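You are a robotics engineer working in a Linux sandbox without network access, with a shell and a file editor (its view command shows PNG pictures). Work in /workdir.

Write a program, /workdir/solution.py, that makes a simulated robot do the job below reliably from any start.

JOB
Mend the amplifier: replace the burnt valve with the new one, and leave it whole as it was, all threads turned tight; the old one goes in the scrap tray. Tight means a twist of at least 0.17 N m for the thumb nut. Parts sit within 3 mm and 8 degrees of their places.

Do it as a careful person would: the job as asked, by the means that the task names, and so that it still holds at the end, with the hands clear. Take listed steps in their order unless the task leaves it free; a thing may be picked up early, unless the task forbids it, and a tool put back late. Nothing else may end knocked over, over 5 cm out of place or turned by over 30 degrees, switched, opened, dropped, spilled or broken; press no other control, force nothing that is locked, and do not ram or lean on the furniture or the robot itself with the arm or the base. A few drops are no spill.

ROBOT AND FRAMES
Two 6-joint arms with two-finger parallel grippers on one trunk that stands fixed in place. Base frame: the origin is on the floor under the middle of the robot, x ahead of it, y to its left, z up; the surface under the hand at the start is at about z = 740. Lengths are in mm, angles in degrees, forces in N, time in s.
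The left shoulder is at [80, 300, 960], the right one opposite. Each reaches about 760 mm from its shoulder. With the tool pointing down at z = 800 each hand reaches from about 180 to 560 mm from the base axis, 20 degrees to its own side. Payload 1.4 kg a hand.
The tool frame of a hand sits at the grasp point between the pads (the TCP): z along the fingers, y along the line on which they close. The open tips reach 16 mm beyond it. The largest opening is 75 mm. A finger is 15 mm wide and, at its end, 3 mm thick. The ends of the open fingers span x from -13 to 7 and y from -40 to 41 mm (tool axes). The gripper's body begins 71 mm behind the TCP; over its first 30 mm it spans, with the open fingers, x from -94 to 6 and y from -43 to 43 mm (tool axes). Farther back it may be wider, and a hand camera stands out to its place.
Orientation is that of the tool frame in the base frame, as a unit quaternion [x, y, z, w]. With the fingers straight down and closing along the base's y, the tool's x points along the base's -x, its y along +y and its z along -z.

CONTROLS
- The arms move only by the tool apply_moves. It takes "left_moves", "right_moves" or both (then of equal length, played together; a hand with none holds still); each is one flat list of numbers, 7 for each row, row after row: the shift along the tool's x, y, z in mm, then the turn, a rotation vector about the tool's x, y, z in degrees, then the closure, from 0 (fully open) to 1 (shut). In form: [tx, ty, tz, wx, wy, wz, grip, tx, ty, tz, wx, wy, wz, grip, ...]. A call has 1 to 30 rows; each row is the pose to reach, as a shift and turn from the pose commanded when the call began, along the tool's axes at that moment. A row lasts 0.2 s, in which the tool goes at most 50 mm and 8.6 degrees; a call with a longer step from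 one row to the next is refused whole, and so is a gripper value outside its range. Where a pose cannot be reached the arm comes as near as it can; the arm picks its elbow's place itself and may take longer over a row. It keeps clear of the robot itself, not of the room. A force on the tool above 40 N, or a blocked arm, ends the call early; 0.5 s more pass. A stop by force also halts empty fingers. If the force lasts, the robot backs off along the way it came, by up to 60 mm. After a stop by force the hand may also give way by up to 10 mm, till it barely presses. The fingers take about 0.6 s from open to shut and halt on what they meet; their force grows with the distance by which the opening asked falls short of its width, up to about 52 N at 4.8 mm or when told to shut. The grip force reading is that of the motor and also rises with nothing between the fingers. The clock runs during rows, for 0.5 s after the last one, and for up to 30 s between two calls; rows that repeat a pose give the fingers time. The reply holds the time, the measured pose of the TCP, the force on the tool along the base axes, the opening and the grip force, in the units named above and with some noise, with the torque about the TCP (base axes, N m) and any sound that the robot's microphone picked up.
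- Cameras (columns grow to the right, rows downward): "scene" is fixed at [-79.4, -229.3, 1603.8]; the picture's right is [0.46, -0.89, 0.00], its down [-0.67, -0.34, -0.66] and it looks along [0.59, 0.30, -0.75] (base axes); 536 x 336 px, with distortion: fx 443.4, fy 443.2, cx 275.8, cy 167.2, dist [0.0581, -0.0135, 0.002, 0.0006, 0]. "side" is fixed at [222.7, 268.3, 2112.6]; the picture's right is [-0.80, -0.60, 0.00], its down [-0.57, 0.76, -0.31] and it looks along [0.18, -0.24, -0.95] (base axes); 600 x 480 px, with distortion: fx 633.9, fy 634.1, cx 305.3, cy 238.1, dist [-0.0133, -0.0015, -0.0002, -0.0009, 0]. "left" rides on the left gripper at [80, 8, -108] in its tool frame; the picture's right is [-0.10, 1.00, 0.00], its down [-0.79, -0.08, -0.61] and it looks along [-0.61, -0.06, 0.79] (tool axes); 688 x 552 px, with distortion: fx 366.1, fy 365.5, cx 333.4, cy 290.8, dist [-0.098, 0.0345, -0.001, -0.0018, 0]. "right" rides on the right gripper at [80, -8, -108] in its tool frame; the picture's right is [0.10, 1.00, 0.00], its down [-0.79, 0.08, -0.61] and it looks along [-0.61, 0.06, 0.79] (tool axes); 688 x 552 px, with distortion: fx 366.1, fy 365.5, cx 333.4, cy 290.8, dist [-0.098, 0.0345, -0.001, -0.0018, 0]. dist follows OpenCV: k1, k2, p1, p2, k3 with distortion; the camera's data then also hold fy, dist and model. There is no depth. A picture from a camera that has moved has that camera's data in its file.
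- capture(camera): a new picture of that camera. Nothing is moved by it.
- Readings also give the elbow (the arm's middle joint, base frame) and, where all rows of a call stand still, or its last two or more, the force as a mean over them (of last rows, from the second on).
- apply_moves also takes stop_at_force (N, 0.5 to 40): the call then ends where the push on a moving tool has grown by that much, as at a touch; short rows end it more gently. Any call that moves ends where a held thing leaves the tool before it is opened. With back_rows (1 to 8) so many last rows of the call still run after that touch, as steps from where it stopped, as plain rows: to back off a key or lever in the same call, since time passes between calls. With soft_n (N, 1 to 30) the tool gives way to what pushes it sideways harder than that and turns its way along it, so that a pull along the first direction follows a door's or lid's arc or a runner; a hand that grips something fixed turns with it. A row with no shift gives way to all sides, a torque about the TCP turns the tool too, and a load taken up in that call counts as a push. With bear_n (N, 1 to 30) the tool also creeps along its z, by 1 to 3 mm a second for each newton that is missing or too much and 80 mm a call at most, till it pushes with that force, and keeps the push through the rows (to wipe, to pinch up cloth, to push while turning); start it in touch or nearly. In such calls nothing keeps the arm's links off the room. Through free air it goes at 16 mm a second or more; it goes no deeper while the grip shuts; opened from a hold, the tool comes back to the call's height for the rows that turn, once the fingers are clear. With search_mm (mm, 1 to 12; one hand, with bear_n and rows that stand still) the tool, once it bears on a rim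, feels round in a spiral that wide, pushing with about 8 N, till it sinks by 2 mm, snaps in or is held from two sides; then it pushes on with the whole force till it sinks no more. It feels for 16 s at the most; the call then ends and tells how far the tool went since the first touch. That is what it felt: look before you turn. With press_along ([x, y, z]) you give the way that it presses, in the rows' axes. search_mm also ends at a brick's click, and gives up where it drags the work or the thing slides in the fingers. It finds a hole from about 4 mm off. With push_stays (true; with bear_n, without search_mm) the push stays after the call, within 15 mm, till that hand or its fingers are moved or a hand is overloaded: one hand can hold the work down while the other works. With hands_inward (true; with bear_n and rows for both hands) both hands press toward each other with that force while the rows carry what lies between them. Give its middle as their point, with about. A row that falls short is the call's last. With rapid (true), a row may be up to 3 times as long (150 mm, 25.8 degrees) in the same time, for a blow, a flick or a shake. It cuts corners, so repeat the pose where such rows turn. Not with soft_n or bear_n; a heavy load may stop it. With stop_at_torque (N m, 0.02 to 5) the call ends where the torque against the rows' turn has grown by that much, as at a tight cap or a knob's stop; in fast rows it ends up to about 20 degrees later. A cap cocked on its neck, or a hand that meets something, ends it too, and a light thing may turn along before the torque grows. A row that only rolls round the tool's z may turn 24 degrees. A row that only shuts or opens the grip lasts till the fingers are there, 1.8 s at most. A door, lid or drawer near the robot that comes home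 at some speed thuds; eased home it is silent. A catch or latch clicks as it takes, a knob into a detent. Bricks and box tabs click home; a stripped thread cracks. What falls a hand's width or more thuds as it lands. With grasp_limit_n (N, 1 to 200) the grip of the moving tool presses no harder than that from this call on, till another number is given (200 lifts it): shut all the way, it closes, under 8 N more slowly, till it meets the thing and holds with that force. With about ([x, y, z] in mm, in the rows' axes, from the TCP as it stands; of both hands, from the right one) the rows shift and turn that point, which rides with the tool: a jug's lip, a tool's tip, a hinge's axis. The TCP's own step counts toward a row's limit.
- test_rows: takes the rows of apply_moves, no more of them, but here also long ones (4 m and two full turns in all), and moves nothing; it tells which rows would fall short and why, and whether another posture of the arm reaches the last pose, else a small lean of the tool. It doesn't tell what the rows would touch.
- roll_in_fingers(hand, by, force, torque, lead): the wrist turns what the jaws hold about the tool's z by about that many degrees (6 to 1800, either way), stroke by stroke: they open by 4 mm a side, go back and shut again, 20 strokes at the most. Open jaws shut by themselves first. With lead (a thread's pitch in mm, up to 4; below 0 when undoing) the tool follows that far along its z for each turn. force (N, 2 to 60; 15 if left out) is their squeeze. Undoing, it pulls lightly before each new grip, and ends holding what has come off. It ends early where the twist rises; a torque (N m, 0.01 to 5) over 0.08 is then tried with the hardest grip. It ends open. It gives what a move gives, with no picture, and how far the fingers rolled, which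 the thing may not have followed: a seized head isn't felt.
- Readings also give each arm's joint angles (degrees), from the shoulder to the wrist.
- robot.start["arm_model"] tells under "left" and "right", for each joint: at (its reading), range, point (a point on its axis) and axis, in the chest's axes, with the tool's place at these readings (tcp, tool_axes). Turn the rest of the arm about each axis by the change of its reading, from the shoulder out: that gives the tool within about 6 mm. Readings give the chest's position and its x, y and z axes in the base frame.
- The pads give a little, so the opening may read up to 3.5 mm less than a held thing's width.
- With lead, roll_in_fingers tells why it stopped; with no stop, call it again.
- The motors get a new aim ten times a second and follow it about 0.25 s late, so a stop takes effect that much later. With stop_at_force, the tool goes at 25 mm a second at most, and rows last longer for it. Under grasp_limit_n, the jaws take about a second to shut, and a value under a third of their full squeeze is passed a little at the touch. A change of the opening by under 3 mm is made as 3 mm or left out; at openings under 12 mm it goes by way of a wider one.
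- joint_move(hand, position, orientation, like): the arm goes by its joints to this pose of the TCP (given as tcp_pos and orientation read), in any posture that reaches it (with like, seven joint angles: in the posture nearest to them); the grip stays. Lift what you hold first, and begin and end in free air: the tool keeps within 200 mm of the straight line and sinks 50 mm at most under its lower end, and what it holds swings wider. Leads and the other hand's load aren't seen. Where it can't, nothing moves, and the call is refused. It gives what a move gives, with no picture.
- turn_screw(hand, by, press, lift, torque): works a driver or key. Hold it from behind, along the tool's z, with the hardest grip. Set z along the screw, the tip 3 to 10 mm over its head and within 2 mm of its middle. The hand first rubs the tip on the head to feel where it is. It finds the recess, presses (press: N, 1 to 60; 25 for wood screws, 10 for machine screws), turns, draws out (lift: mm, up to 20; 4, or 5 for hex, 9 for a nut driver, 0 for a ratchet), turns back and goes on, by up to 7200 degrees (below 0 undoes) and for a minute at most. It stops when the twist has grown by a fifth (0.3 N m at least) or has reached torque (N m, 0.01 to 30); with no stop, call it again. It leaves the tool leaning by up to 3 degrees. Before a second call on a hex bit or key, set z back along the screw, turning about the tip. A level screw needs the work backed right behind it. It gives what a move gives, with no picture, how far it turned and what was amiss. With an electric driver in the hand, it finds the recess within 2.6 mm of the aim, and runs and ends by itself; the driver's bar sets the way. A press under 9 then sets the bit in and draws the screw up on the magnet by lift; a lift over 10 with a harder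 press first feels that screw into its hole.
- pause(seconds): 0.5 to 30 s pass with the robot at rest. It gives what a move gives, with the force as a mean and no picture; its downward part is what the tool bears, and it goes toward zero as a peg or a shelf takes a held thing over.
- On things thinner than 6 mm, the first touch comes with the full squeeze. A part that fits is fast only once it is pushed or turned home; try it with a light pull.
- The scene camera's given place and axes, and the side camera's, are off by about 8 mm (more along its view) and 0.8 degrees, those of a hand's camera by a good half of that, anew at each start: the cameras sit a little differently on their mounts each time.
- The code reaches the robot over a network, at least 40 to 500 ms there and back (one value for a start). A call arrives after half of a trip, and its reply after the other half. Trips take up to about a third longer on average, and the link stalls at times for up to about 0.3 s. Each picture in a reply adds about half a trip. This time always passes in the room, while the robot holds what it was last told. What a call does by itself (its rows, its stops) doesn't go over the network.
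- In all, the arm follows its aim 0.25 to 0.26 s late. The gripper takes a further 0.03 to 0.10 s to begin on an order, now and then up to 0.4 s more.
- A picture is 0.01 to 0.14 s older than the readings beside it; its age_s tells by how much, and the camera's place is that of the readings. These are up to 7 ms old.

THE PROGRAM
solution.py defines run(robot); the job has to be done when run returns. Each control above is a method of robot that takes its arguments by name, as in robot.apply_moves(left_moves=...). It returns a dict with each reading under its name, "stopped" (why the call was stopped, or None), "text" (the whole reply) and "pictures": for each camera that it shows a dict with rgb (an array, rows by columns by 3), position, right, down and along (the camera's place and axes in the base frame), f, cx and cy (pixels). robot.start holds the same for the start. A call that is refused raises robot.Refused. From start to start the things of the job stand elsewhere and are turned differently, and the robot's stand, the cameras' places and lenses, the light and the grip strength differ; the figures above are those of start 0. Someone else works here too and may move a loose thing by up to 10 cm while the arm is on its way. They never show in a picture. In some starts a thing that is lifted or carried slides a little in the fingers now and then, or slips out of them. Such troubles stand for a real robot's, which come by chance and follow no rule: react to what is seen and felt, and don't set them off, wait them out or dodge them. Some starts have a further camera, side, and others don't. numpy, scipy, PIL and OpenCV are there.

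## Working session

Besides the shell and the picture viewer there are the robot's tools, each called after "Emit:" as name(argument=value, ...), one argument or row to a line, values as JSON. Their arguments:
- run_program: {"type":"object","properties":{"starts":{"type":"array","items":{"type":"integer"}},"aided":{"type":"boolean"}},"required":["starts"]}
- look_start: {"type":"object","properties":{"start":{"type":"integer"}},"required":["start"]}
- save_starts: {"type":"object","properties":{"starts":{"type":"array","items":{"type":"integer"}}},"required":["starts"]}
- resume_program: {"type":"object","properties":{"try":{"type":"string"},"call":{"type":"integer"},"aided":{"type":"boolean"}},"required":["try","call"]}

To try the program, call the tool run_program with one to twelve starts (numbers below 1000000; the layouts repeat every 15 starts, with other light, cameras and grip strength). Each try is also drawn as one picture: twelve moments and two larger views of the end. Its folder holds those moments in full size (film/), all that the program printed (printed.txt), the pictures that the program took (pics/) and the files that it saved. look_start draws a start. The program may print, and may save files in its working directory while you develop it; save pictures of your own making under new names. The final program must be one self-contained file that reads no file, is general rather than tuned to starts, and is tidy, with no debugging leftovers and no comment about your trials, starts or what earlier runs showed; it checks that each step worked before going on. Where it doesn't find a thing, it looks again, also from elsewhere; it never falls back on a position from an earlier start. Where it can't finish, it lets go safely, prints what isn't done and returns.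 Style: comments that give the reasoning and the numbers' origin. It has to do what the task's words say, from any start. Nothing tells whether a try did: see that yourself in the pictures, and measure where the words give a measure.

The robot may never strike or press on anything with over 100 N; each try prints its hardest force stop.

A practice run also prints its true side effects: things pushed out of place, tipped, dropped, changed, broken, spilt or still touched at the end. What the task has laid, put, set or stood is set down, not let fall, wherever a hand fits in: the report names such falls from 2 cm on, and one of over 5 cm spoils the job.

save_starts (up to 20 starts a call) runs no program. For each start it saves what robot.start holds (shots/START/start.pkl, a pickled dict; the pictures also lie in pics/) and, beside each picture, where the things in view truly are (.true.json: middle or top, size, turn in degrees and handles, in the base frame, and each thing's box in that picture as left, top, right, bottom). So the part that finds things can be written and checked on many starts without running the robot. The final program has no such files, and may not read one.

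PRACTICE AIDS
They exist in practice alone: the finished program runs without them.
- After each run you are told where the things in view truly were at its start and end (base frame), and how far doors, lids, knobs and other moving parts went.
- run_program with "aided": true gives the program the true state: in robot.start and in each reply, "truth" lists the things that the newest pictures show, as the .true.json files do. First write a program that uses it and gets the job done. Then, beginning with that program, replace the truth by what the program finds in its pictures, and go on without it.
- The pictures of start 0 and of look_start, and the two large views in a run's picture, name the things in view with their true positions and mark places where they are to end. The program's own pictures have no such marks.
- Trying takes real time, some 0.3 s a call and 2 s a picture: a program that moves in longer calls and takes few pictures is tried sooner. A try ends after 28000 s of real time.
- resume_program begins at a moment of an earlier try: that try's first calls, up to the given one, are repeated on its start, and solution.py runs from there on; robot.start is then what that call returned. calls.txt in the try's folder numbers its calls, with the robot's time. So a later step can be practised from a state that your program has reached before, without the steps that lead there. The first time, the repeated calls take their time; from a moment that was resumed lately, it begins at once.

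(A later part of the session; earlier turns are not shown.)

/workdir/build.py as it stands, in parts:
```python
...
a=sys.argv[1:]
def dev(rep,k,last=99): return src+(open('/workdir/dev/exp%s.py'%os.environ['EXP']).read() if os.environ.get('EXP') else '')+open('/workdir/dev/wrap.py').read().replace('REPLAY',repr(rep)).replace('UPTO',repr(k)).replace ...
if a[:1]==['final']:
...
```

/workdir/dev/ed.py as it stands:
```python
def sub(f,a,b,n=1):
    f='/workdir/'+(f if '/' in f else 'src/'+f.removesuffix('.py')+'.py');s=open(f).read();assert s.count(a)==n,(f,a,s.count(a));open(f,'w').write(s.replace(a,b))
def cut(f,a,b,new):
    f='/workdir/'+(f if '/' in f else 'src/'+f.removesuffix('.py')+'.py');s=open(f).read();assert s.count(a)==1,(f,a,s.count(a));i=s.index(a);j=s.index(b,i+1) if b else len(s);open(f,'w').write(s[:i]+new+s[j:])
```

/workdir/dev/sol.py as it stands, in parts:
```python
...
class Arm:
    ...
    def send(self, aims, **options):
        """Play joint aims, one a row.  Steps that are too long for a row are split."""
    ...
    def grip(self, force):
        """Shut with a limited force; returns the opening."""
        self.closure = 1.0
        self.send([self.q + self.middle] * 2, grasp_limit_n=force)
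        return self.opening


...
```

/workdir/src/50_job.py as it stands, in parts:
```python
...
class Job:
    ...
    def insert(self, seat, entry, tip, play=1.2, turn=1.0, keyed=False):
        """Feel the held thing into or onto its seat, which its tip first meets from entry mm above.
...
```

```bash
cd /workdir; cat src/50_job.py
```

```text
# ---------------------------------------------------------------- finding things

def search(view, spots, model, footprint, share, turns, cell, spread, others=()):
    """The best fit (x, y, yaw, quality) of model(x, y, yaw) on the table, or None.  It is tried in all
    turns wherever spots of its colour cover the given share of its footprint."""
    low = np.array([50.0, -850.0])
    grid = np.histogram2d(*spots[:, :2].T, bins=[np.arange(low[0], 950, cell), np.arange(low[1], 850, cell)])[0]
    grid = (grid > 0).astype(np.float32)
    half = int(1.3 * np.abs(footprint).max() / cell) + 1
    tried = []
    for yaw in turns:
        corners = apply(placed(0, 0, yaw), [(footprint[i], footprint[j], 0) for i, j in ((0, 2), (1, 2), (1, 3), (0, 3))])
        kernel = np.zeros((2 * half + 1, 2 * half + 1), np.float32)
        cv2.fillConvexPoly(kernel, np.int32(corners[:, 1::-1] / cell + half + 0.5), 1)
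        cover = cv2.filter2D(grid, -1, kernel / kernel.sum(), borderType=cv2.BORDER_CONSTANT)
        cells = np.argwhere(cover > share)
        # Places that lie near each other share one outline.
        for block in np.unique(cells // 28, axis=0):
            places = low + cell * (cells[(cells // 28 == block).all(1)] + 0.5)
            middle = places.mean(0)
            outline = Outline(view, model(*middle, yaw), border=100)
            if len(outline.points) > 12:
                pixels = view.project(outline.points + np.c_[places - middle, 0 * places[:, 0]][:, None])
                blur = 2 if cell * view.K[0, 0] < 4 * norm(outline.points[0] - view.eye) else 4
                score = view.edge_score(pixels, outline.gradients(), blur) / np.sqrt(len(outline.points))
                tried.append((score.max(), *places[score.argmax()], yaw))
    fits = []
    for _, x, y, yaw in sorted(tried, reverse=True)[:8]:
        bodies = model(x, y, yaw)
        pivot = Outline(view, bodies, border=100).points.mean(0)
        found = fit(view, bodies, spread, pivot, others)
        if found:
            pose = found.motion @ placed(x, y, yaw)
            # With little of the outline in view, a good match means little.
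            quality = found.support / max(found.seen.sum(), 0.6 * len(Outline(view, bodies, border=300).points), 12)
            fits.append((quality, *apply(pose, pivot[2] * UP)[:2], bearing(pose[:2, 0]), found))
    if not fits:
        return None
    quality, x, y, yaw, found = max(fits, key=lambda f: f[0])
    SHOW("search", view, found)
    return x, y, yaw, quality


def find_amplifier(view, solids):
    """Its chassis is the only large dark red thing.  The camera may be off by 8 mm and 0.8 degrees."""
    f = view.features
    red = (f[..., 1] - 0.9 * f[..., 2] > 0.35) & (view.hidden == 0)
    red = cv2.morphologyEx(red.astype(np.uint8), cv2.MORPH_OPEN, np.ones((2, 2), np.uint8))
    if not red.any():
        return None
    found = search(view, view.at_height(np.argwhere(red)[:, ::-1], DECK - 10),
                   lambda *place: [Body(solids, placed(*place), 7.0)], (-135, 135, -43, 107), 0.08,
                   range(0, 360, 6), 7.0, [8, 8, 8, 0.8, 0.8, 3])
    return found if found and found[3] > 0.22 else None


def yellow(view):
    return (view.features[..., 2] - view.features[..., 1] > 0.5) & (view.hidden == 0)


def find_tray(view):
    """It is yellow.  Its footprint lies inside its silhouette both at the height of its rim and at that
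    of its foot; if that comes out too small, a part of it is hidden."""
    mask = cv2.morphologyEx(yellow(view).astype(np.uint8), cv2.MORPH_OPEN, np.ones((3, 3), np.uint8))
    for contour in cv2.findContours(mask, cv2.RETR_EXTERNAL, cv2.CHAIN_APPROX_SIMPLE)[0]:
        if cv2.contourArea(contour) > 1500:
            rim, foot = (np.float32(view.at_height(cv2.convexHull(contour), z)[:, :2]) for z in (TRAY_RIM, TABLE + 3))
            area, footprint = cv2.intersectConvexConvex(rim, foot)
            if area > 0:
                (x, y), sides, yaw = cv2.minAreaRect(footprint)
                LOG("  tray", x, y, np.array(sides), yaw, area)
                if np.abs(np.sort(sides) - TRAY_SIZE).max() < 7 and area > 0.85 * TRAY_SIZE.prod():
                    return placed(x, y, yaw + 90 * (sides[0] > sides[1]))
    return None


def finger_tips(arm, view, pictures):
    """The camera's place relative to the open fingers, or None.  In the mean of many pictures the
    background blurs to an even tone, and the two dark tips stand out."""
    grey = np.mean(pictures, (0, 3), dtype=np.float32)
    tips = [(FINGER_TIP + (0, FULL_OPENING / 2, 0)) * (1, side, 1) for side in (-1, 1)]
    pixels = []
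    for u, v in view.project(apply(view.pose @ inv(arm.given_mount), tips)).astype(int):
        patch = cv2.resize(grey[v - 45:v + 55, u - 50:u + 50], None, fx=4, fy=4, interpolation=cv2.INTER_CUBIC)
        level = (np.percentile(patch[-40:], 10) + np.median(patch[:80])) / 2
        for _ in range(3):
            count, labels = cv2.connectedComponents((patch < level).astype(np.uint8))
            if count < 2:
                return None
            rows, columns = np.nonzero(labels == 1 + np.bincount(labels[-1], minlength=count)[1:].argmax())
            top = rows.min()
            middle = columns[rows < top + 12].mean()
            if not (24 < top < 370 and 12 < middle < 388):
                return None
            c = int(middle)
            level = (np.median(patch[top - 20:top - 8, c - 12:c + 12]) + np.median(patch[top + 14:top + 28, c - 4:c + 4])) / 2
        pixels.append((u - 50 + (middle + 0.5) / 4 - 0.5, v - 45 + top / 4 - 0.5))
    rays = view.rays(pixels) @ view.pose[:3, :3] @ arm.given_mount[:3, :3].T
    a, b = rays * np.linalg.lstsq(np.c_[-rays[0], rays[1]], tips[1] - tips[0], rcond=None)[0][:, None]
    mount = frame((tips[0] + tips[1] - a - b) / 2, arm.given_mount[:3, :3])
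    LOG("tips", np.array(pixels).ravel(), b - a, mount[:3, 3] - arm.given_mount[:3, 3], mount[:3, 3] - (motion(arm.errors[12:]) @ arm.given_mount)[:3, 3])
    if norm(b - a - tips[1] + tips[0]) < 1.6 and norm(mount[:3, 3] - arm.given_mount[:3, 3]) < 30:
        return mount
    return None


def wood_colour(colours):
    """That of the table, which is warmer than most of what lies on it."""
    warmth = colours[:, 1] + colours[:, 2]
    return np.median(colours[warmth >= np.percentile(warmth, 40)], 0)


class CageSight:
    """What a picture tells of a fallen cage: rays that vote for or against its being there, and
    where there is bright steel like that of its handle."""

    # Its corners, then points along its handle.
    POINTS = np.array([*itertools.product(*CAGE_BOX.T), *itertools.product((-40, 40), [0], (900, 910)),
                       *itertools.product(range(-36, 37, 8), [0], HANDLE[2:])])

    def __init__(self, view, things, grey, steel):
        pixels = np.mgrid[3:view.width:7, 3:view.height:7].T.reshape(-1, 2)
        votes = 2 * view.sample(grey, pixels) - 1
        rays = view.rays(pixels[np.abs(votes) > 0.1])
        self.view, self.steel, self.votes = view, cv2.GaussianBlur(np.float32(steel), (0, 0), 3), votes[np.abs(votes) > 0.1]
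        self.rays, self.depths = np.float32(rays), np.float32(cast(things, view.eye, rays)[0])

    def covered(self, poses):
        """Which rays meet the cage, in each of some poses."""
        back = inv(poses)
        eyes, enter, leave = back[:, :3, :3] @ self.view.eye + back[:, :3, 3], 0, self.depths
        for k in range(3):
            slopes = np.float32(back[:, k, :3]) @ self.rays.T + 1e-9
            a, b = (np.float32(side - eyes[:, k, None]) / slopes for side in CAGE_BOX[:, k])
            enter, leave = np.maximum(enter, np.minimum(a, b)), np.minimum(leave, np.maximum(a, b))
        return enter < leave

    def score(self, poses):
        """The box gets some 800 votes; the handle, which tells its top from its bottom, a tenth of that.
        No part can be below the table."""
        points = self.POINTS @ poses[:, :3, :3].swapaxes(1, 2) + poses[:, None, :3, 3]
        handle = self.view.sample(self.steel, self.view.project(points[:, 8:])).mean(1)
        return self.covered(poses) @ self.votes + 80 * handle - 5 * np.maximum(TABLE - points[..., 2].min(1), 0)

    def bears_out(self, pose):
        votes = self.votes[self.covered(pose[None])[0]]
        LOG("   cage votes", len(votes), round(votes.sum()), round(self.votes[self.votes > 0].sum()))
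        return votes.sum() > max(150, 0.6 * len(votes))


def climb(score, pose, spread, pivot):
    """The pose of the highest score near a pose, and that score: random steps, each time spread
    as the best of the last ones were."""
    rng, root = np.random.default_rng(0), np.diag(spread)
    for _ in range(20):
        steps = rng.normal(size=(150, 6)) @ root.T
        best = steps[np.argsort(-score(pose @ np.array([motion(step, pivot) for step in steps])))[:20]]
        pose = pose @ motion(best.mean(0), pivot)
        root = np.linalg.cholesky(best.T @ best / len(best) + 0.02 * np.eye(6))
    return pose, score(pose[None])[0]


def sides_shown(pose, eyes):
    """Which degrees round a valve's base, counted from the model's line, face each eye well enough."""
    x, y, z = apply(inv(pose), np.atleast_2d(eyes)).T
    aside = np.abs(wrap(np.degrees(np.arctan2(x, -y))[:, None] - np.arange(360)))
    return (aside < 58) & (z < 2.5 * np.hypot(x, y))[:, None]


def white_line(view, pose):
    """The turn about its axis that brings the model's line onto that of a valve (or None), and
    the degrees at which it would have shown."""
    angles = np.radians(np.arange(360.0))
    normals = np.c_[np.sin(angles), -np.cos(angles), 0 * angles]
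    pixels = view.project(apply(pose, 15.8 * normals[:, None] + np.arange(4, 14.0)[:, None] * UP))
    shown = sides_shown(pose, view.eye)[0] & view.shows(pixels).all(1)
    grey = np.median(view.sample(view.smooth, pixels).mean(2), 1)
    # The line is 2 mm or 8 degrees wide with black on both sides; the sheen of lamps is much wider.
    sides = np.maximum(np.roll(grey, 10), np.roll(grey, -10))
    ridge = np.log((grey + 10) / (sides + 10)) * (np.roll(shown, 8) | np.roll(shown, -8))
    peak = int(ridge.argmax())
    LOG("  line", peak, ridge[peak], shown.sum(), shown[peak])
    if ridge[peak] < (0.35 if shown[peak] else 0.6):
        return None, shown
    around = np.arange(peak - 9, peak + 10)
    weights = np.maximum(grey[around % 360] - (grey[peak] + sides[peak]) / 2, 0)
    return float(wrap(weights @ around / weights.sum())), shown


def backed(poses, by=45.0):
    """Tool poses drawn back from a grip, half along the fingers and half up."""
    poses = np.array(poses)
    poses[..., :3, 3] += by * unit(UP - poses[..., :3, 2])
    return poses


def aslant(place, eyes):
    """For view_of: from half above."""
    return 90 - np.abs(np.degrees(np.arcsin(unit(eyes - place)[:, 2])) - 45)


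def turned(pose, step):
    """A pose in all turns about its own z."""
    return np.asarray(pose)[..., None, :, :] @ np.array([placed(0, 0, yaw) for yaw in np.arange(0, 360, step)])


class Job:
    def __init__(self, robot):
        self.robot = robot
        self.arms = {hand: Arm(robot, hand) for hand in SIDE}
        self.arm = None
        self.amp, self.room = None, None      # the amplifier's pose: now, and as it was first found
        self.things = []                      # those whose place is known
        self.chassis, self.cage, self.stand, self.tray = map(Thing, ("chassis", "cage", "stand", "tray"))
        self.old, self.new, *self.nuts = map(Thing, ("burnt valve", "new valve", "nut", "nut"))
        self.held, self.grasp = None, None    # the thing in the hand and its pose in the tool frame
        self.lost = None                      # a thing that is being sought
        self.seen_pose = None                 # its pose as the last picture showed it
        self.unseen = np.ones(360, bool)      # degrees round the new valve where its line may yet be
        self.scrapped = self.fitted = False   # how far the job has got
        self.closed, self.tight = True, list(self.nuts)
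        self.trouble = None                   # what went wrong last, till it has been dealt with
        self.rng = np.random.default_rng(0)
        # Points of the table round the amplifier (in its frame), and which of them were seen bare.
        self.ground = np.mgrid[slice(*TABLE_TOP[:2], 6), slice(*TABLE_TOP[2:], 6), TABLE:TABLE + 1].reshape(3, -1).T
        self.bare = np.zeros(len(self.ground), bool)

    # -- the room

    def own_body(self):
        """Boxes: the robot's stand, mast and shoulder, with the 30 mm that its controls keep from them."""
        return [(np.eye(4), (-150, 173, -480, 480, 0, 927)), (np.eye(4), (-120, 60, -80, 80, 0, 1800)),
                (frame(shoulder(self.arm.hand)), (-60, 92, -87, 87, -60, 102))]

    def obstacles(self, *but):
        """Boxes: the robot with its other arm, the leaflet, the wall and the things."""
        idle = next(arm for arm in self.arms.values() if arm is not self.arm)
        centres, radii = idle.spheres(idle.q)
        low, high = (centres[0] - radii[:, None]).min(0), (centres[0] + radii[:, None]).max(0)
        leaflet = self.room @ frame((0, TABLE_TOP[3], TABLE), rot(x=-20))    # it leans back by 20 to 35 degrees
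        boxes = self.own_body() + [(np.eye(4), np.c_[low, high].ravel()), (leaflet, (-400, 700, 0, 400, -50, 350)),
                                   (self.room, (-900, -400, -900, 600, 0, 2000))]
        if not self.things:
            boxes.append((self.amp, (-130, 130, -53, 102, TABLE, 915)))
        elif self.lost:
            # It may be anywhere, but no higher than it was; the cage, on the valves, up to 995.
            top = np.clip(apply(self.lost.pose, HANDLE)[2] + 6, 930, 995) if self.lost is self.cage else 915
            boxes += [(self.amp, (-150, 150, -40 if self.lost in self.nuts else -100, 102, TABLE, top)),
                      (self.room, (-900, 900, -900, 900, 0, TABLE + self.lost.tallest))]
        return boxes + [box for thing in self.things if thing not in (self.held, *but) for box in thing.boxes()]

    def travel(self, goal):
        """Go through free air, above whatever small things lie about."""
        self.arm.travel(goal, self.obstacles() + [(self.room, (-900, 900, -900, 900, 0, TABLE + 20))])

    def over_table(self, points):
        x, y, _ = np.moveaxis(apply(inv(self.room), points), -1, 0)
        return (TABLE_TOP[0] < x) & (x < TABLE_TOP[1]) & (TABLE_TOP[2] < y) & (y < TABLE_TOP[3])

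    def on_table(self, thing):
        """Is it known to rest level on the table?"""
        centres, radii = thing.balls()
        return thing in self.things and thing.is_level(thing.pose) and (apply(thing.pose, centres)[:, 2] - radii).min() < TABLE + 4

    @property
    def socket(self):
        return raised(self.amp, SOCKET)

    @property
    def hole(self):
        """That of the block in which a valve can stand."""
        return raised(self.stand.pose, STAND_TOP)
< truncated lines 274-455 >
...merit, obstacles = np.where(poses[..., 2, 2] < -0.3, 1.0, -9.0), self.obstacles(thing)
        for way in (poses, backed(poses), raised(poses, lift)):
            good = merit > -1
            if good.any():
                merit[good] = np.minimum(merit[good], self.arm.merit(way[good], obstacles, 0 if shut else thing.opening))
        return merit

    def best_place(self, thing, grasp, places, lift, costs=0.0):
        """Of the places (arranged in any shape) for a thing that is held so, the best with its merit."""
        merit = self.rate(places @ inv(grasp), thing, lift) - costs
        best = np.unravel_index(merit.argmax(), merit.shape)
        return merit[best], places[best]

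    def best_hold(self, thing, holds, hold_costs, places, lifts, place_costs=0.0):
        """The best way to take a thing so that it can be put in one of the places, and its merit.
        holds: tool poses in the thing's frame; those in one row serve equally well for the places."""
        taking = self.rate(thing.pose @ holds, thing, lifts[0])
        best = -9.0, None
        for row in np.argsort(hold_costs - taking.max(1))[:150]:
            if taking[row].max() - hold_costs[row] <= max(best[0], -1):
                break
            hold = holds[row, taking[row].argmax()]
            putting = self.best_place(thing, inv(hold), places, lifts[1], place_costs)[0]
            best = max(best, (min(taking[row].max(), putting) - hold_costs[row], hold), key=lambda b: b[0])
        LOG("  hold", thing.name, best[0], best[1] is not None and (best[1][:3, 3], best[1][:3, 2]))
        return best

    # -- handling

    def take(self, thing, centred=True):
        """Note that a thing is in the fingers.  Its round part then lies midway between the pads."""
        grasp = inv(self.arm.pose) @ thing.pose
        point, axis = apply(grasp, thing.axle[0]), grasp[:3, :3] @ thing.axle[1]
        point = point - axis * (point @ axis)
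        square = np.degrees(np.cross(axis, unit(axis * (1, 0, 1)))) * (abs(axis[1]) < 0.4)
        self.held, self.grasp = thing, motion(centred * np.r_[0, -point[1], 0, square], point) @ grasp
        self.arm.load = thing.load(self.grasp)
        self.press(-thing.weight)

    def press(self, force):
        """From the next move on, push the held thing down (or draw it up) with this force."""
        self.arm.effort = -force * UP, apply(self.grasp, self.held.middle)

    def let_go(self):
        self.held.pose = self.arm.pose @ self.grasp
        self.arm.effort = NO_EFFORT
        self.arm.relax()
        self.arm.open_to(self.held.opening)
        self.held, self.arm.load = None, []

    def rise(self, height, step=8.0):
        self.arm.line(raised(self.arm.pose, height), step, learn=False)

    def back_off(self):
        """Draw the open hand away from what it has let go, as far as the joints and the robot's body allow."""
        arm, here = self.arm, self.arm.pose
        for goal in (backed(here), raised(here, 35), backed(here, 25), raised(here, 20), backed(here, 10)):
            gaps = arm.clearance(arm.joints_for([here, *blend(here, goal, 5)]), self.own_body())
            if gaps[1:].min() > np.clip(gaps[0], -90, 0) - 1:
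                return arm.line(goal, learn=False)

    def pick(self, thing, hold, force, turn=2.0):
        arm = self.arm
        arm.open_to(thing.opening)
        self.travel(backed(thing.pose @ hold))
        if self.seated(thing, self.socket):
            thing.pose = self.near_chassis(self.look(), SOCKET * UP) @ inv(self.amp) @ thing.pose
        elif thing in (self.old, self.new) or thing.is_level(thing.pose):    # the others lie aslant as just measured
            self.confirm(thing, 2.5, turn)
        if norm((backed(thing.pose @ hold) - arm.pose)[:3, 3]) > 15:
            self.travel(backed(thing.pose @ hold))
        arm.approach(thing.pose @ hold, level=1.0, height=1.5, turn=1.5, tries=5)
        width = arm.grip(force)
        LOG("  grip", thing.name, width)
        if not thing.fills(width):
            raise Trouble("the fingers missed the %s" % thing.name, thing)
        self.take(thing)

    def lift_of(self, thing):
        """How far it has to rise to be clear of what is round it."""
        return max(885 - apply(thing.pose, thing.middle)[2], 30) if self.on_amplifier(thing) else 30

    def fetch(self, thing, holds, hold_costs, places, place_costs, force):
        """Take a loose thing so that it can be put in one of the places, and lift it."""
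        lift = self.lift_of(thing)
        merit, hold = self.best_hold(thing, holds, hold_costs, places, (lift, 30), place_costs)
        if merit < -0.9:
            raise Trouble("no grip on the %s" % thing.name, thing)
        self.pick(thing, hold, force)
        self.rise(lift)

    def check_grasp(self, plain=5):
        """See that the held thing lies in the fingers as it did.  It can only slide and turn between
        the pads.  One picture tells depth poorly, so a change counts only if it shows plainly."""
        thing, view, pose = self.held, self.look(), self.arm.pose
        if not thing.fills(self.arm.opening):
            raise Trouble("the %s has slipped out of the fingers" % thing.name, thing)
        found = self.match(view, [thing], [3, 0.7, 3, 0.7, 4, 0.7], pose[:3, 3], pose[:3, :3])
        LOG("  truth", TRUE(self, thing))
        self.seen_pose = found.motion @ thing.pose if found else thing.pose
        if found and found.shift > plain:
            thing.pose = self.seen_pose
            self.take(thing, centred=plain > 0)
        return view

    def lower(self, place, force=2.0, within=5.0):
        """Bring the held thing straight down till it rests on its place."""
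        for force in (force, 2 * force):
            self.press(force)
            self.rise(-2 - max(self.height_over(place), 0), step=2)
            LOG("  lower", motion_of(self.arm.pose @ self.grasp @ inv(place), place[:3, 3]), self.arm.reply[self.arm.hand + "_contact_force"], TRUE(self, self.held))
            if self.height_over(place) < 1.5:
                return
        if self.height_over(place) > within:
            raise Trouble("the %s doesn't come down" % self.held.name)

    def set_down(self, place):
        """Put the held thing on something flat."""
        (self.carry_nut if self.held in self.nuts else self.travel)(raised(place, 30) @ inv(self.grasp))
        self.check_grasp()
        self.arm.approach(raised(place, 5) @ inv(self.grasp), level=1.2, height=2.5, turn=1.5, tries=3)
        self.lower(place, within=12)
        self.let_go()
        self.back_off()

    def insert(self, seat, entry, tip, play=1.2, turn=1.0, keyed=False):
        """Feel the held thing into or onto its seat, which its tip first meets from entry mm above.
        The fits take it from about play mm off, and pictures and joints are each good to about a
        millimetre; along a flat line of sight only to two or three.  So it is tried with a light touch,
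        each time where the seat is then most likely to be."""
        arm, point = self.arm, apply(self.grasp, tip)
        sight = unit(apply(seat, tip) - (arm.pose @ arm.mount)[:3, 3])
        along = unit(sight[:2])
        axes = np.array([along / np.clip(norm(sight[:2]) / abs(sight[2]), 1.3, 2.4), along[::-1] * (-1, 1) / 1.1])
        cells = np.mgrid[-7:7.1:0.25, -7:7.1:0.25].reshape(2, -1).T
        chance, drift = (1 + ((cells @ axes.T) ** 2).sum(1) / 5) ** -3.5, np.zeros(2)
        rim = entry + 2

        def offset():
            return apply(arm.pose, point) - apply(seat, tip)

        for _ in range(14):
            aim = cells[chance.argmax()] - drift
            arm.approach(frame((*aim, entry + 4)) @ seat @ inv(self.grasp), point, level=0.6, height=1.6, turn=turn, tries=4)
            # A plain drop leaves the joints at rest that could carry the tip sideways.
            start = offset()
            self.rise(entry - 2.5 - start[2], step=1.5)
            landed = offset()
            self.press(2.5)
            self.rise(-4, step=2)
            # On the rim the arm gives by up to 4 mm, so only half of the way in counts.
            if entry / 2 < offset()[2] < entry - 2.5:
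                self.rise(-4, step=2)
            LOG("  peck", aim, start, landed, offset(), TRUE(self, self.held))
            # A keyed thing that stands a little lower than on the rim has its spigot in, but not its pins.
            rim = max(rim, offset()[2])
            if offset()[2] < entry / 2 or keyed and offset()[2] < rim - 1.8 and self.find_key(seat, entry):
                return
            for place in (landed, offset()):
                chance *= 1 - 0.7 * np.exp(-((cells - place[:2]) ** 2).sum(1) / (2 * (0.72 * play) ** 2))
            drift += 0.4 * ((landed - start)[:2] - drift)
            self.press(-self.held.weight)
            self.rise(entry + 3 - offset()[2], step=2)
        raise Trouble("the %s doesn't go in" % self.held.name)

    def find_key(self, seat, entry):
        """Turn the pressed valve to and fro till it sinks.  Its pins go in from 4 degrees off, and
        the next pin is 45 degrees on."""
        start = self.arm.pose @ self.grasp
        for angle in (6, -6, 12, -12, 18, -18, 0):
            self.arm.line(start @ placed(0, 0, angle, -3) @ inv(self.grasp), step=4, learn=False)
            LOG("  key", angle, self.height_over(seat), TRUE(self, self.held))
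            if self.height_over(seat) < entry - 4:
                self.grasp = self.grasp @ placed(0, 0, -angle)
                return True
        return False

    def push(self, force):
        """Press the held thing down on what it has entered, leaving it free to follow sideways."""
        self.press(force)
        self.rise(-3, step=1)

    def height_over(self, place):
        return (self.arm.pose @ self.grasp - place)[2, 3]

    # -- getting to know the place

    def find_work(self):
        """The amplifier's rough place, from the fixed cameras or else from those of the hands."""
        for arm in self.arms.values():
            arm.sure = True    # the rough aim is near enough for a move that is a plain shift
            arm.line(raised(arm.pose, 985 - arm.pose[2, 3]), step=25, learn=False)
            arm.sure = False
        fixed = [camera for camera in self.robot.start["pictures"] if camera not in SIDE]
        found = [find_amplifier(View(self.robot.capture(camera=camera)["pictures"][camera]), CLOSED) for camera in fixed]
        for arm in self.arms.values():
            for yaw in (0, -35, -70):
                if not any(found):
                    arm.line(frame((280, 300 * SIDE[arm.hand], 1010), attitude(yaw * SIDE[arm.hand], 45)), step=25)
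                    found.append(find_amplifier(arm.look(), CLOSED))
        LOG("amp", found)
        if not any(found):
            raise Trouble("the amplifier is nowhere to be seen")
        self.amp = self.room = placed(*max(filter(None, found), key=lambda f: f[3])[:3])
        self.arm = min(self.arms.values(), key=lambda arm: norm(shoulder(arm.hand)[:2] - self.amp[:2, 3]))

    def calibrate(self):
        """Learn the arm's errors and the amplifier's place together, from pictures in varied postures."""
        arm, rough = self.arm, self.amp
        deviation = np.r_[arm.UNKNOWN, 18, 18, 3]
        # What no offset explains (flex and play) is about 0.4 mm and 0.1 degree.
        scatter = np.diag(np.array([0.4, 0.4, 0.45, 0.11, 0.11, 0.11]) ** 2)
        pivot = np.array([0, 0, 860.0])

        def seen_amp(q, x):
            return inv(arm.camera_pose(q, x[:-3])) @ rough @ placed(*x[-3:])

        def slopes(q, x):
            back = inv(seen_amp(q, x))
            return np.transpose([motion_of(back @ seen_amp(q, x + d), pivot) for d in 0.01 * np.eye(len(x))]) / 0.01

        x, covariance, sightings, pictures = 0 * deviation, np.diag(deviation ** 2), [], []
        rng = np.random.default_rng(0)
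        for _ in range(18):
            if len(sightings) >= 10 and (mount := finger_tips(arm, view, pictures)) is not None:
                arm.mount = mount
                self.room = self.chassis.pose = self.cage.pose = self.amp
                self.old.pose = self.socket
                for nut, side in zip(self.nuts, (1, -1)):
                    nut.pose = self.stud(side)
                self.things = [self.chassis, self.cage, self.old, *self.nuts]
                return
            # Of some postures that show the amplifier above the fingers, take the one that tells most.
            poses = []
            for _ in range(500):
                out = bearing(self.amp[:2, 3] - shoulder(arm.hand)[:2])
                R = attitude(out + rng.uniform(-95, 95), rng.uniform(-5, 45), rng.uniform(-30, 30)) @ arm.mount[:3, :3]
                ray = R @ (rng.uniform(-0.15, 0.15), rng.uniform(-0.45, -0.3), 1)
                eye = apply(self.amp, (rng.uniform(-40, 40), 15, 850)) - rng.uniform(190, 260) * ray
                poses.append(frame(eye, R) @ inv(arm.mount))
            qs, gap = arm.joints_for(poses), 30 if sightings else 55
            good = np.flatnonzero((arm.clearance(qs, self.obstacles()) > gap) & (slack(qs) > 5) & (strain(qs) == 0)
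                                  & ((poses @ arm.mount)[:, 2, 3] > 960))[:25]
            gains = [np.linalg.slogdet((J := slopes(qs[i], x)) @ covariance @ J.T + scatter)[1]
                     - 0.002 * np.abs(qs[i] - arm.q).max() for i in good]
            arm.travel(poses[good[np.argmax(gains)]], self.obstacles(), gap - 5)
            view, q = arm.look(), arm.joints
            pictures.append(view.rgb)
            # Fit in the amplifier's frame, where the pose's uncertainty is known.
            view.pose = inv(seen_amp(q, x))
            J = slopes(q, x)
            spread = np.linalg.cholesky(J @ covariance @ J.T + 6 * scatter)
            found = fit(view, [Body(CLOSED + SLOTS)], spread, pivot)
            LOG("cal", q.round(), found and (round(found.quality, 2), round(found.support), found.z))
            SHOW("cal", view, found)
            if not found or found.quality < 0.3 or found.support < 60:
                continue
            sightings.append((q, seen_amp(q, x) @ found.motion, inv(inv(found.information + 1e-3 * np.eye(6)) + scatter)))
            for _ in range(3):
                H, g = np.diag(deviation ** -2.0), -x / deviation ** 2
                for q, seen, weight in sightings:
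                    J, miss = slopes(q, x), motion_of(inv(seen_amp(q, x)) @ seen, pivot)
                    weight = weight / (1 + miss @ weight @ miss / 30) if len(sightings) > 3 else weight
                    H, g = H + J.T @ weight @ J, g + J.T @ weight @ miss
                covariance = inv(H)
                x = x + covariance @ g
            arm.errors, self.amp = x[:-3], rough @ placed(*x[-3:])
            LOG("   x", x, np.array([motion_of(inv(seen_amp(q, x)) @ seen, pivot) for q, seen, _ in sightings]).std(0))
        raise Trouble("could not measure the arm against the amplifier")
```

```bash
cd /workdir; python3 - <<'E'
import sys
sys.path.insert(0,'/workdir/dev')
from ed import *
sub('30_arm','''        """Shut with a limited force; returns the opening."""
        self.closure = 1.0
        self.send([self.q + self.middle] * 2, grasp_limit_n=force)
''','''        """Shut with a limited force; returns the opening.  Under 8 N the jaws are slow."""
        self.closure = 1.0
        self.send([self.q + self.middle] * (2 if force >= 8 else 12), grasp_limit_n=force)
''')
E
python3 dev/lint.py; ls runs/047_start75/state_* ; python3 build.py 046_start75,046_start87,046_start85,039_start49 r311,r509,r288,r261 7; sed -n 270,460p src/50_job.py
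```

```text
unused globals set()
attr? __dict__ 940
attr? append 1660
unused attrs {'residuals'}
unused local not_wood {'light'}
long lines [917, 919, 923, 1003, 1005, 1270, 1917, 2337, 2363, 2471, 2694]
runs/047_start75/state_6.pkl
runs/047_start75/state_c313.pkl
runs/047_start75/state_c315.pkl
runs/047_start75/state_c317.pkl
runs/047_start75/state_c326.pkl
runs/047_start75/state_c328.pkl
runs/047_start75/state_c330.pkl
runs/047_start75/state_c347.pkl
runs/047_start75/state_c349.pkl
runs/047_start75/state_c351.pkl
runs/047_start75/state_c368.pkl
runs/047_start75/state_c370.pkl
runs/047_start75/state_c373.pkl
runs/047_start75/state_c390.pkl
runs/047_start75/state_c392.pkl
runs/047_start75/state_c394.pkl
runs/047_start75/state_c411.pkl
runs/047_start75/state_c413.pkl
runs/047_start75/state_c415.pkl
runs/047_start75/state_c432.pkl
runs/047_start75/state_c434.pkl
runs/047_start75/state_c436.pkl
runs/047_start75/state_r311.pkl
runs/047_start75/state_r325.pkl
runs/047_start75/state_r346.pkl
runs/047_start75/state_r367.pkl
runs/047_start75/state_r389.pkl
runs/047_start75/state_r410.pkl
runs/047_start75/state_r431.pkl
resume 046_start75 call 311
resume 046_start87 call 509
resume 046_start85 call 288
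resume 039_start49 call 261
    @property
    def hole(self):
        """That of the block in which a valve can stand."""
        return raised(self.stand.pose, STAND_TOP)

    def stud(self, side):
        return self.amp @ frame((side * STUD_X, 0, CAGE_TOP))

    def outward(self, place):
        return bearing(place[:2] - shoulder(self.arm.hand)[:2])

    # -- looking

    def look(self):
        if self.held:
            self.held.pose = self.arm.pose @ self.grasp
        return self.arm.look()

    def in_sight(self, eye, points, *but):
        others = [thing for thing in self.things if thing not in but]
        return cast(others, eye, unit(points - eye))[0] > norm(points - eye, axis=1) - 3

    def view_of(self, target, thing=None, reach=(170, 260), worth=None):
        """A picture of a place, if possible from within reach, and from as nearly above as the arm
        allows or from where a function of the camera's place is greatest (it must be above 0)."""
        arm, poses = self.arm, []
        tries = self.rng.uniform((-115, -40, -35, reach[0]), (115, 45, 35, reach[1] + 120), (2500, 4))
        for yaw, pitch, lean, far in tries:
            R = attitude(self.outward(target) + yaw, pitch, lean) @ arm.mount[:3, :3]
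            poses.append(frame(target - far * unit(R @ (0, -0.42, 1)), R))    # above the finger tips
        eyes, poses = np.array(poses)[:, :3, 3], poses @ inv(arm.mount)
        q = arm.joints_for(poses)
        score = worth(eyes) if worth else np.degrees(np.arcsin(unit(eyes - target)[:, 2]))
        good = np.flatnonzero((slack(q) > 4) & (arm.clearance(q, self.obstacles()) > 20)
                              & (poses[:, 2, 3] > TABLE + 70) & (score > 0))
        if not len(good):
            raise NoView("no place to look from")
        cost = 0.1 * np.abs(q - arm.q).max(1) + 0.4 * np.maximum(tries[:, 3] - reach[1], 0) + 100 * strain(q) - score
        good = good[np.argsort(cost[good])]
        round_it = target + np.array([far * heading(angle) for far in (6, 25) for angle in (0, 90, 180, 270)])
        self.travel(poses[max(good[:250], key=lambda i: self.in_sight(eyes[i], round_it, thing).sum())])
        return self.look()

    def view_aslant(self, thing):
        return self.view_of(apply(thing.pose, thing.middle), thing, worth=partial(aslant, thing.pose[:3, 3]))

    def match(self, view, things, spread, pivot, axes=np.eye(3)):
        """The fit of the things to a picture, or None.  spread: how far they may be off, along and about the axes."""
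        others = [thing for thing in self.things if thing not in things]
        found = fit(view, things, np.kron(np.eye(2), axes) * spread, pivot, others, aloft=self.held in things)
        LOG("  match", things[0].name, found and (round(found.quality, 2), round(found.support), motion_of(found.motion, np.array(pivot)), round(found.shift, 1)))
        SHOW("match", view, found)
        return found if found and found.quality >= things[0].least and found.support >= 10 else None

    def refit(self, view, thing, shift, turn):
        """Correct the pose of a thing that rests on something, if the picture shows it there."""
        if found := self.match(view, [thing], [shift, shift, 0.8, 0.2, 0.2, turn], apply(thing.pose, thing.middle)):
            thing.pose = found.motion @ thing.pose
        return bool(found)

    def confirm(self, thing, shift, turn):
        """The same from where the hand is, and else from elsewhere."""
        if not (self.refit(self.look(), thing, shift, turn) or self.refit(self.view_aslant(thing), thing, shift + 1, turn)):
            raise Trouble("the %s is not where it should be" % thing.name, thing)

    def open_table(self, view, *but):
        """Which ground points a picture shows, and their colour features less those of the wood."""
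        points = apply(self.room, self.ground)
        pixels = view.project(points)
        seen = view.shows(pixels) & (unit(points - view.eye) @ view.pose[:3, 2] > 0.6) & (norm(points - view.eye, axis=1) < 520)
        seen[seen] = self.in_sight(view.eye, points[seen], *but)
        if seen.sum() < 100:
            raise NoView("the table is hidden")
        colours = view.sample(view.features, pixels[seen])
        return seen, colours - wood_colour(colours)

    def note_bare(self, view):
        seen, tint = self.open_table(view)
        # Shade and sheen change the wood's brightness and fade it, but keep its hue.
        self.bare[seen] = (np.abs(tint[:, 1] - tint[:, 2]) < 0.3) & (np.abs(tint[:, 1] + tint[:, 2]) < 0.62)

    def spot(self, view, thing):
        """Seek a thing all over the table in a picture; returns its pose or None."""
        if thing.name == "tray":
            return find_tray(view)
        seen, tint = self.open_table(view, thing)
        pose, footprint, height, turns, coloured = SOUGHT[thing.name]
        spots = apply(self.room, self.ground[seen][coloured(*tint.T)])
        # What is seen in front of the table lies nearer to the camera.
        spots += (view.eye - spots) * height / (view.eye[2] - TABLE)
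        found = search(view, spots, lambda *place: [Body(thing.solids, pose(*place), 4.0)], footprint, 0.2, turns, 5.0,
                       [4, 4, 1, 0.2, 0.2, 4], [other for other in self.things if other is not thing])
        LOG("  spot", thing.name, found and (apply(inv(self.amp), (*found[:2], 0))[:2], round(wrap(found[2] - bearing(self.amp[:2, 0]))), round(found[3], 2)))
        return pose(*found[:3]) if found and found[3] > max(thing.least, 0.22) else None

    def sweep_table(self):
        """Pictures of the table round the amplifier."""
        for x, y in TABLE_SPOTS:
            with suppress(NoView):
                view = self.view_of(apply(self.room, (x, y, TABLE + 15)), reach=(240, 330))
                self.note_bare(view)
                yield view

    def forget(self, thing):
        self.things = [other for other in self.things if other is not thing]
        self.lost = None if thing is self.lost else self.lost

    def lose(self, thing):
        self.forget(thing)
        self.lost = thing
        self.unseen |= thing is self.new

    def find(self, *missing):
        """Seek things all over the table."""
        for view in self.sweep_table():
            for thing in missing:
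                if thing not in self.things and (pose := self.spot(view, thing)) is not None:
                    thing.pose = pose
                    self.things.append(thing)
            if all(thing in self.things for thing in missing):
                return
        raise Trouble("the %s is nowhere to be seen" % next(t.name for t in missing if t not in self.things))

    def locate(self, thing):
        """Measure from near where a thing is now on the table; it may have been moved."""
        for _ in range(4):
            expected = apply(thing.pose, thing.middle)
            view = self.view_of(expected, thing, (200, 280))
            self.forget(thing)
            if (pose := self.spot(view, thing)) is None:
                if thing not in (self.stand, self.tray):
                    return self.retrieve(thing)
                self.find(thing)
                continue
            thing.pose = pose
            self.things.append(thing)
            if norm((apply(pose, thing.middle) - expected)[:2]) < 25:
                return
        raise Trouble("the %s can't be made out" % thing.name)

    def on_amplifier(self, thing):
        return box_distance(apply(thing.pose, thing.middle), self.amp, (-130, 130, -38, 102, DECK, 930)) < 0

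    def shift_amplifier(self, pose):
        """Correct its pose, and that of all that is on it."""
        for thing in self.things:
            if thing is not self.held and self.on_amplifier(thing):
                thing.pose = pose @ inv(self.amp) @ thing.pose
        self.amp = pose

    def near_chassis(self, view, pivot):
        """The amplifier's pose as it appears from the arm's present posture."""
        things = [self.cage, self.chassis] if self.seated(self.cage, self.amp) else [self.chassis]
        if not (found := self.match(view, things, [1.5, 1.5, 1.2, 0.2, 0.2, 0.3], apply(self.amp, pivot))):
            raise Trouble("the amplifier is not where it should be", self.chassis)
        return found.motion @ self.amp

    def locate_amplifier(self):
        view = self.view_of(apply(self.amp, (0, 20, 925)), reach=(150, 230))
        found = find_amplifier(view, CHASSIS + (CAGE if self.seated(self.cage, self.amp) else INSIDE))
        LOG("  amp again", found, self.amp[:2, 3])
        if found and norm(found[:2] - self.amp[:2, 3]) > 6:
            self.shift_amplifier(placed(*found[:3]))
        self.shift_amplifier(self.near_chassis(view, (0, 0, 850)))

    def seated(self, thing, seat):
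        """Is it known to stand in or on this seat, in whatever turn?"""
        off = apply(inv(seat), thing.pose[:3, 3])
        return (thing in self.things and thing is not self.held and between(thing.pose[:3, 2], UP) < 10
                and norm(off[:2]) < 6 and abs(off[2]) < 16)

    def free_places(self, thing, places):
        """The gap round a thing in each of some places on the table, to obstacles and to what isn't bare."""
        # A single cell that looks odd among bare ones is grain.
        bare = self.bare.reshape(len(np.unique(self.ground[:, 0])), -1).astype(np.uint8)
        gaps = 6 * cv2.distanceTransform(np.pad(cv2.medianBlur(bare, 3), 1), cv2.DIST_L2, 5)
        centres, radii = thing.balls()
        points = np.einsum("nij,sj->nsi", (inv(self.room) @ places)[:, :2], np.c_[centres, np.ones(len(radii))])
        cells = np.clip(np.int32((points - self.ground[0, :2]) / 6 + 1.5), 0, np.array(gaps.shape) - 1)
        return np.minimum((gaps[cells[..., 0], cells[..., 1]] - radii).min(1), thing.room(places, self.obstacles(thing)))

    # -- choosing grips

    def rate(self, poses, thing, lift, shut=False):
        """Merit of tool poses for taking or leaving a thing, with the ways back from there and up."""
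        merit, obstacles = np.where(poses[..., 2, 2] < -0.3, 1.0, -9.0), self.obstacles(thing)
        for way in (poses, backed(poses), raised(poses, lift)):
            good = merit > -1
            if good.any():
                merit[good] = np.minimum(merit[good], self.arm.merit(way[good], obstacles, 0 if shut else thing.opening))
        return merit
```

Emit:
resume_program(
  try="046_start75",
  call=311,
  aided=true,
)

```text
start 75: the program ran to its end; ended at 962 s after 43 calls; force stops 0; side effects: none; picture: runs/048_start75/film.png
truly, at the start (base frame, mm): valve cage middle [425.0, -170.0, 860.0], turned -135.0 degrees; preamp valve middle [467.0, -128.0, 821.0], turned -135.0 degrees; new valve middle [414.0, -79.0, 755.0], turned 144.0 degrees; rectifier valve middle [383.0, -213.0, 826.0], turned -135.0 degrees; thumb nut middle [496.0, -99.0, 897.0], turned -135.0 degrees; thumb nut middle [354.0, -242.0, 897.0], turned -135.0 degrees; burnt valve middle [425.0, -170.0, 831.0], turned -135.0 degrees; amp scrap top [660.0, -9.0, 744.0], turned 168.0 degrees; amplifier chassis middle [448.0, -193.0, 822.0], turned -135.0 degrees; amplifier tone knob middle [352.0, -180.0, 775.0], turned to -135.0 degrees (shut -135.0, open 135.0); red bar magnet middle [319.0, -401.0, 752.0], turned -135.0 degrees; brass base plate middle [270.0, -352.0, 760.0], turned -135.0 degrees; amplifier volume knob middle [386.0, -146.0, 775.0], turned to -135.0 degrees (shut -135.0, open 135.0); blue bar magnet middle [349.0, -431.0, 752.0], turned -135.0 degrees; bass pickup cover middle [395.0, -482.0, 750.0], turned -135.0 degrees; cream bobbin middle [163.0, -441.0, 746.0], turned -135.0 degrees
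truly, at the end (base frame, mm): valve cage middle [291.0, -76.0, 804.0], turned -146.0 degrees; preamp valve middle [467.0, -128.0, 821.0], turned -135.0 degrees; new valve middle [536.0, -28.0, 792.0], turned 126.0 degrees; rectifier valve middle [383.0, -213.0, 826.0], turned -135.0 degrees; thumb nut middle [464.0, 24.0, 747.0], turned -95.0 degrees; thumb nut middle [369.0, -82.0, 747.0], turned -32.0 degrees; burnt valve middle [425.0, -170.0, 831.0], turned -135.0 degrees; amp scrap top [660.0, -9.0, 744.0], turned 168.0 degrees; amplifier volume knob middle [386.0, -146.0, 775.0], turned to -133.5 degrees (shut -135.0, open 135.0); amplifier tone knob middle [352.0, -180.0, 775.0], turned to -135.0 degrees (shut -135.0, open 135.0); amplifier chassis middle [448.0, -193.0, 822.0], turned -135.0 degrees; brass base plate middle [270.0, -352.0, 760.0], turned -135.0 degrees; red bar magnet middle [319.0, -401.0, 752.0], turned -135.0 degrees; scrap tray middle [660.0, -9.0, 753.0], turned 168.0 degrees; blue bar magnet middle [349.0, -431.0, 752.0], turned -135.0 degrees
truly, parts that move: amplifier tone knob turns from -135 (shut) to 135 (open) degrees: -135 at the start, -135 to -135 on the way, -135 at the end; amplifier volume knob turns from -135 (shut) to 135 (open) degrees: -135 at the start, -135 to -133.5 on the way, -133.5 at the end
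```

```bash
cd /workdir; cat runs/048_start75/log.txt | cut -c1-220 | grep -v "votes"
```

```text
[311 0s] STEP 6 taking off the cage call 311 real 0.06
[314 856s]   cage [  25.68 -128.74  795.65] 93.45
[316 863s]   cage [  25.28 -126.97  784.49] 87.24
[318 869s]   cage [  25.48 -126.98  783.66] 86.0
[318 869s]   retrieved cage [ 33.6  -90.97 786.24] off [ 0.7 -0.4 -1.8] z 783 tilt 87/86.0 yaw -147/-147
[318 869s]   right 30 0.88 [180   0  97]
[318 869s]   shove 40 0.92 [-90   0 -10]
[322 882s]   settle 0 [-0.44 -1.   -0.44 -0.2   0.11 -0.03]
[323 886s] EVENT moved valve cage [ 316.  -114.8  783. ] [294.1 -89.7 781. ] -147.0 -146.0 since 322 hand [ 310. -113.  823.]
[327 893s]   cage [  26.61 -158.06  781.39] 90.47
[329 898s]   cage [  27.06 -157.82  783.17] 89.94
[331 904s]   cage [  27.56 -157.95  782.99] 90.23
[331 904s]   retrieved cage [  34.53 -121.61  782.84] off [ 1.6  0.9 -1.9] z 781 tilt 90/90.2 yaw -146/-146
[331 904s]   right 0 0.8 [180  10  97]
[341 926s]   settle 5 [-1.7   2.   -1.73  0.38  0.36  0.1 ]
[342 929s]   grip cage 9.9
[343 936s]   hangs off [-9.  12.  -5.1] z 812 tilt 16/0.1 yaw -146/-146
[344 939s] EVENT slide valve cage [-2.4  3.3 -5.2] z 811.0 tilt 16 20
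[344 939s]   lower [ 26.75 -38.35   8.42  -1.96  -1.51  -0.94] [0.1, 0.4, 15.2] off [-10.3  15.9  -0.6] z 811 tilt 20/2.5 yaw -146/-146
[345 942s] EVENT slide valve cage [-1.1  6.  -4.3] z 811.0 tilt 20 24
[345 942s]   lower [ 62.38 -79.71   9.17  -4.05  -3.47  -1.13] [-0.2, -1.4, 13.0] off [-14.   21.5   1.6] z 811 tilt 24/5.3 yaw -146/-147
[348 946s] EVENT fell valve cage [293.1 -96.7 811. ] [280.2 -77.6 804. ] 0
[350 950s]   cage [  28.45 -161.6   787.67] 0.26
[352 955s]   cage [  29.45 -161.51  789.84] 1.29
[354 961s]   cage [  29.01 -162.52  789.1 ] 1.19
[354 961s]   retrieved cage [  28.79 -161.78  826.09] off [ 1.1 -0.2 -2.1] z 804 tilt 0/1.2 yaw -146/-146
[354 961s] replay ends
[354 961s] real time 55.8
```

Emit:
resume_program(
  try="046_start87",
  call=509,
  aided=true,
)

```text
start 87: the program ran to its end; ended at 1729 s after 95 calls; force stops 0; side effects: amp nut0 on the floor; picture: runs/049_start87/film.png
truly, at the start (base frame, mm): valve cage middle [421.0, 180.0, 860.0], turned -90.0 degrees; preamp valve middle [421.0, 240.0, 821.0], turned -90.0 degrees; new valve middle [346.0, 298.0, 755.0], turned 174.0 degrees; rectifier valve middle [421.0, 120.0, 826.0], turned -90.0 degrees; thumb nut middle [421.0, 281.0, 897.0], turned -90.0 degrees; thumb nut middle [421.0, 79.0, 897.0], turned -90.0 degrees; burnt valve middle [421.0, 180.0, 831.0], turned -90.0 degrees; amp scrap top [557.0, 405.0, 744.0], turned -85.0 degrees; black bobbin middle [427.0, -314.0, 746.0], turned -90.0 degrees; cream bobbin middle [427.0, -196.0, 746.0], turned -90.0 degrees; amplifier volume knob middle [376.0, 170.0, 775.0], turned to -135.0 degrees (shut -135.0, open 135.0); amplifier chassis middle [453.0, 180.0, 822.0], turned -90.0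 degrees; amplifier tone knob middle [376.0, 122.0, 775.0], turned to -135.0 degrees (shut -135.0, open 135.0); brass base plate middle [440.0, -58.0, 760.0], turned -90.0 degrees; red bar magnet middle [509.0, -58.0, 752.0], turned -90.0 degrees; scrap tray middle [557.0, 405.0, 753.0], turned -85.0 degrees
truly, at the end (base frame, mm): valve cage middle [307.0, 231.0, 804.0], turned -89.0 degrees; preamp valve middle [421.0, 240.0, 821.0], turned -90.0 degrees; new valve middle [398.0, 360.0, 792.0], turned 127.0 degrees; rectifier valve middle [421.0, 120.0, 826.0], turned -90.0 degrees; thumb nut middle [324.0, 18.0, 747.0], turned 157.0 degrees; burnt valve middle [421.0, 180.0, 831.0], turned -90.0 degrees; amp scrap top [557.0, 405.0, 744.0], turned -85.0 degrees; black bobbin middle [427.0, -314.0, 746.0], turned -90.0 degrees; amplifier volume knob middle [376.0, 170.0, 775.0], turned to -134.4 degrees (shut -135.0, open 135.0); cream bobbin middle [427.0, -196.0, 746.0], turned -90.0 degrees; amplifier tone knob middle [376.0, 122.0, 775.0], turned to -135.0 degrees (shut -135.0, open 135.0); amplifier chassis middle [453.0, 180.0, 822.0], turned -90.0 degrees; brass base plate middle [440.0, -58.0, 760.0], turned -90.0 degrees; scrap tray middle [557.0, 405.0, 753.0], turned -85.0 degrees; red bar magnet middle [509.0, -58.0, 752.0], turned -90.0 degrees; blue bar magnet middle [551.0, -58.0, 752.0], turned -90.0 degrees
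truly, parts that move: amplifier volume knob turns from -135 (shut) to 135 (open) degrees: -135 at the start, -135 to -134.4 on the way, -134.4 at the end; amplifier tone knob turns from -135 (shut) to 135 (open) degrees: -135 at the start, -135 to -135 on the way, -135 at the end
taking off the cage: no grip on the cage
```

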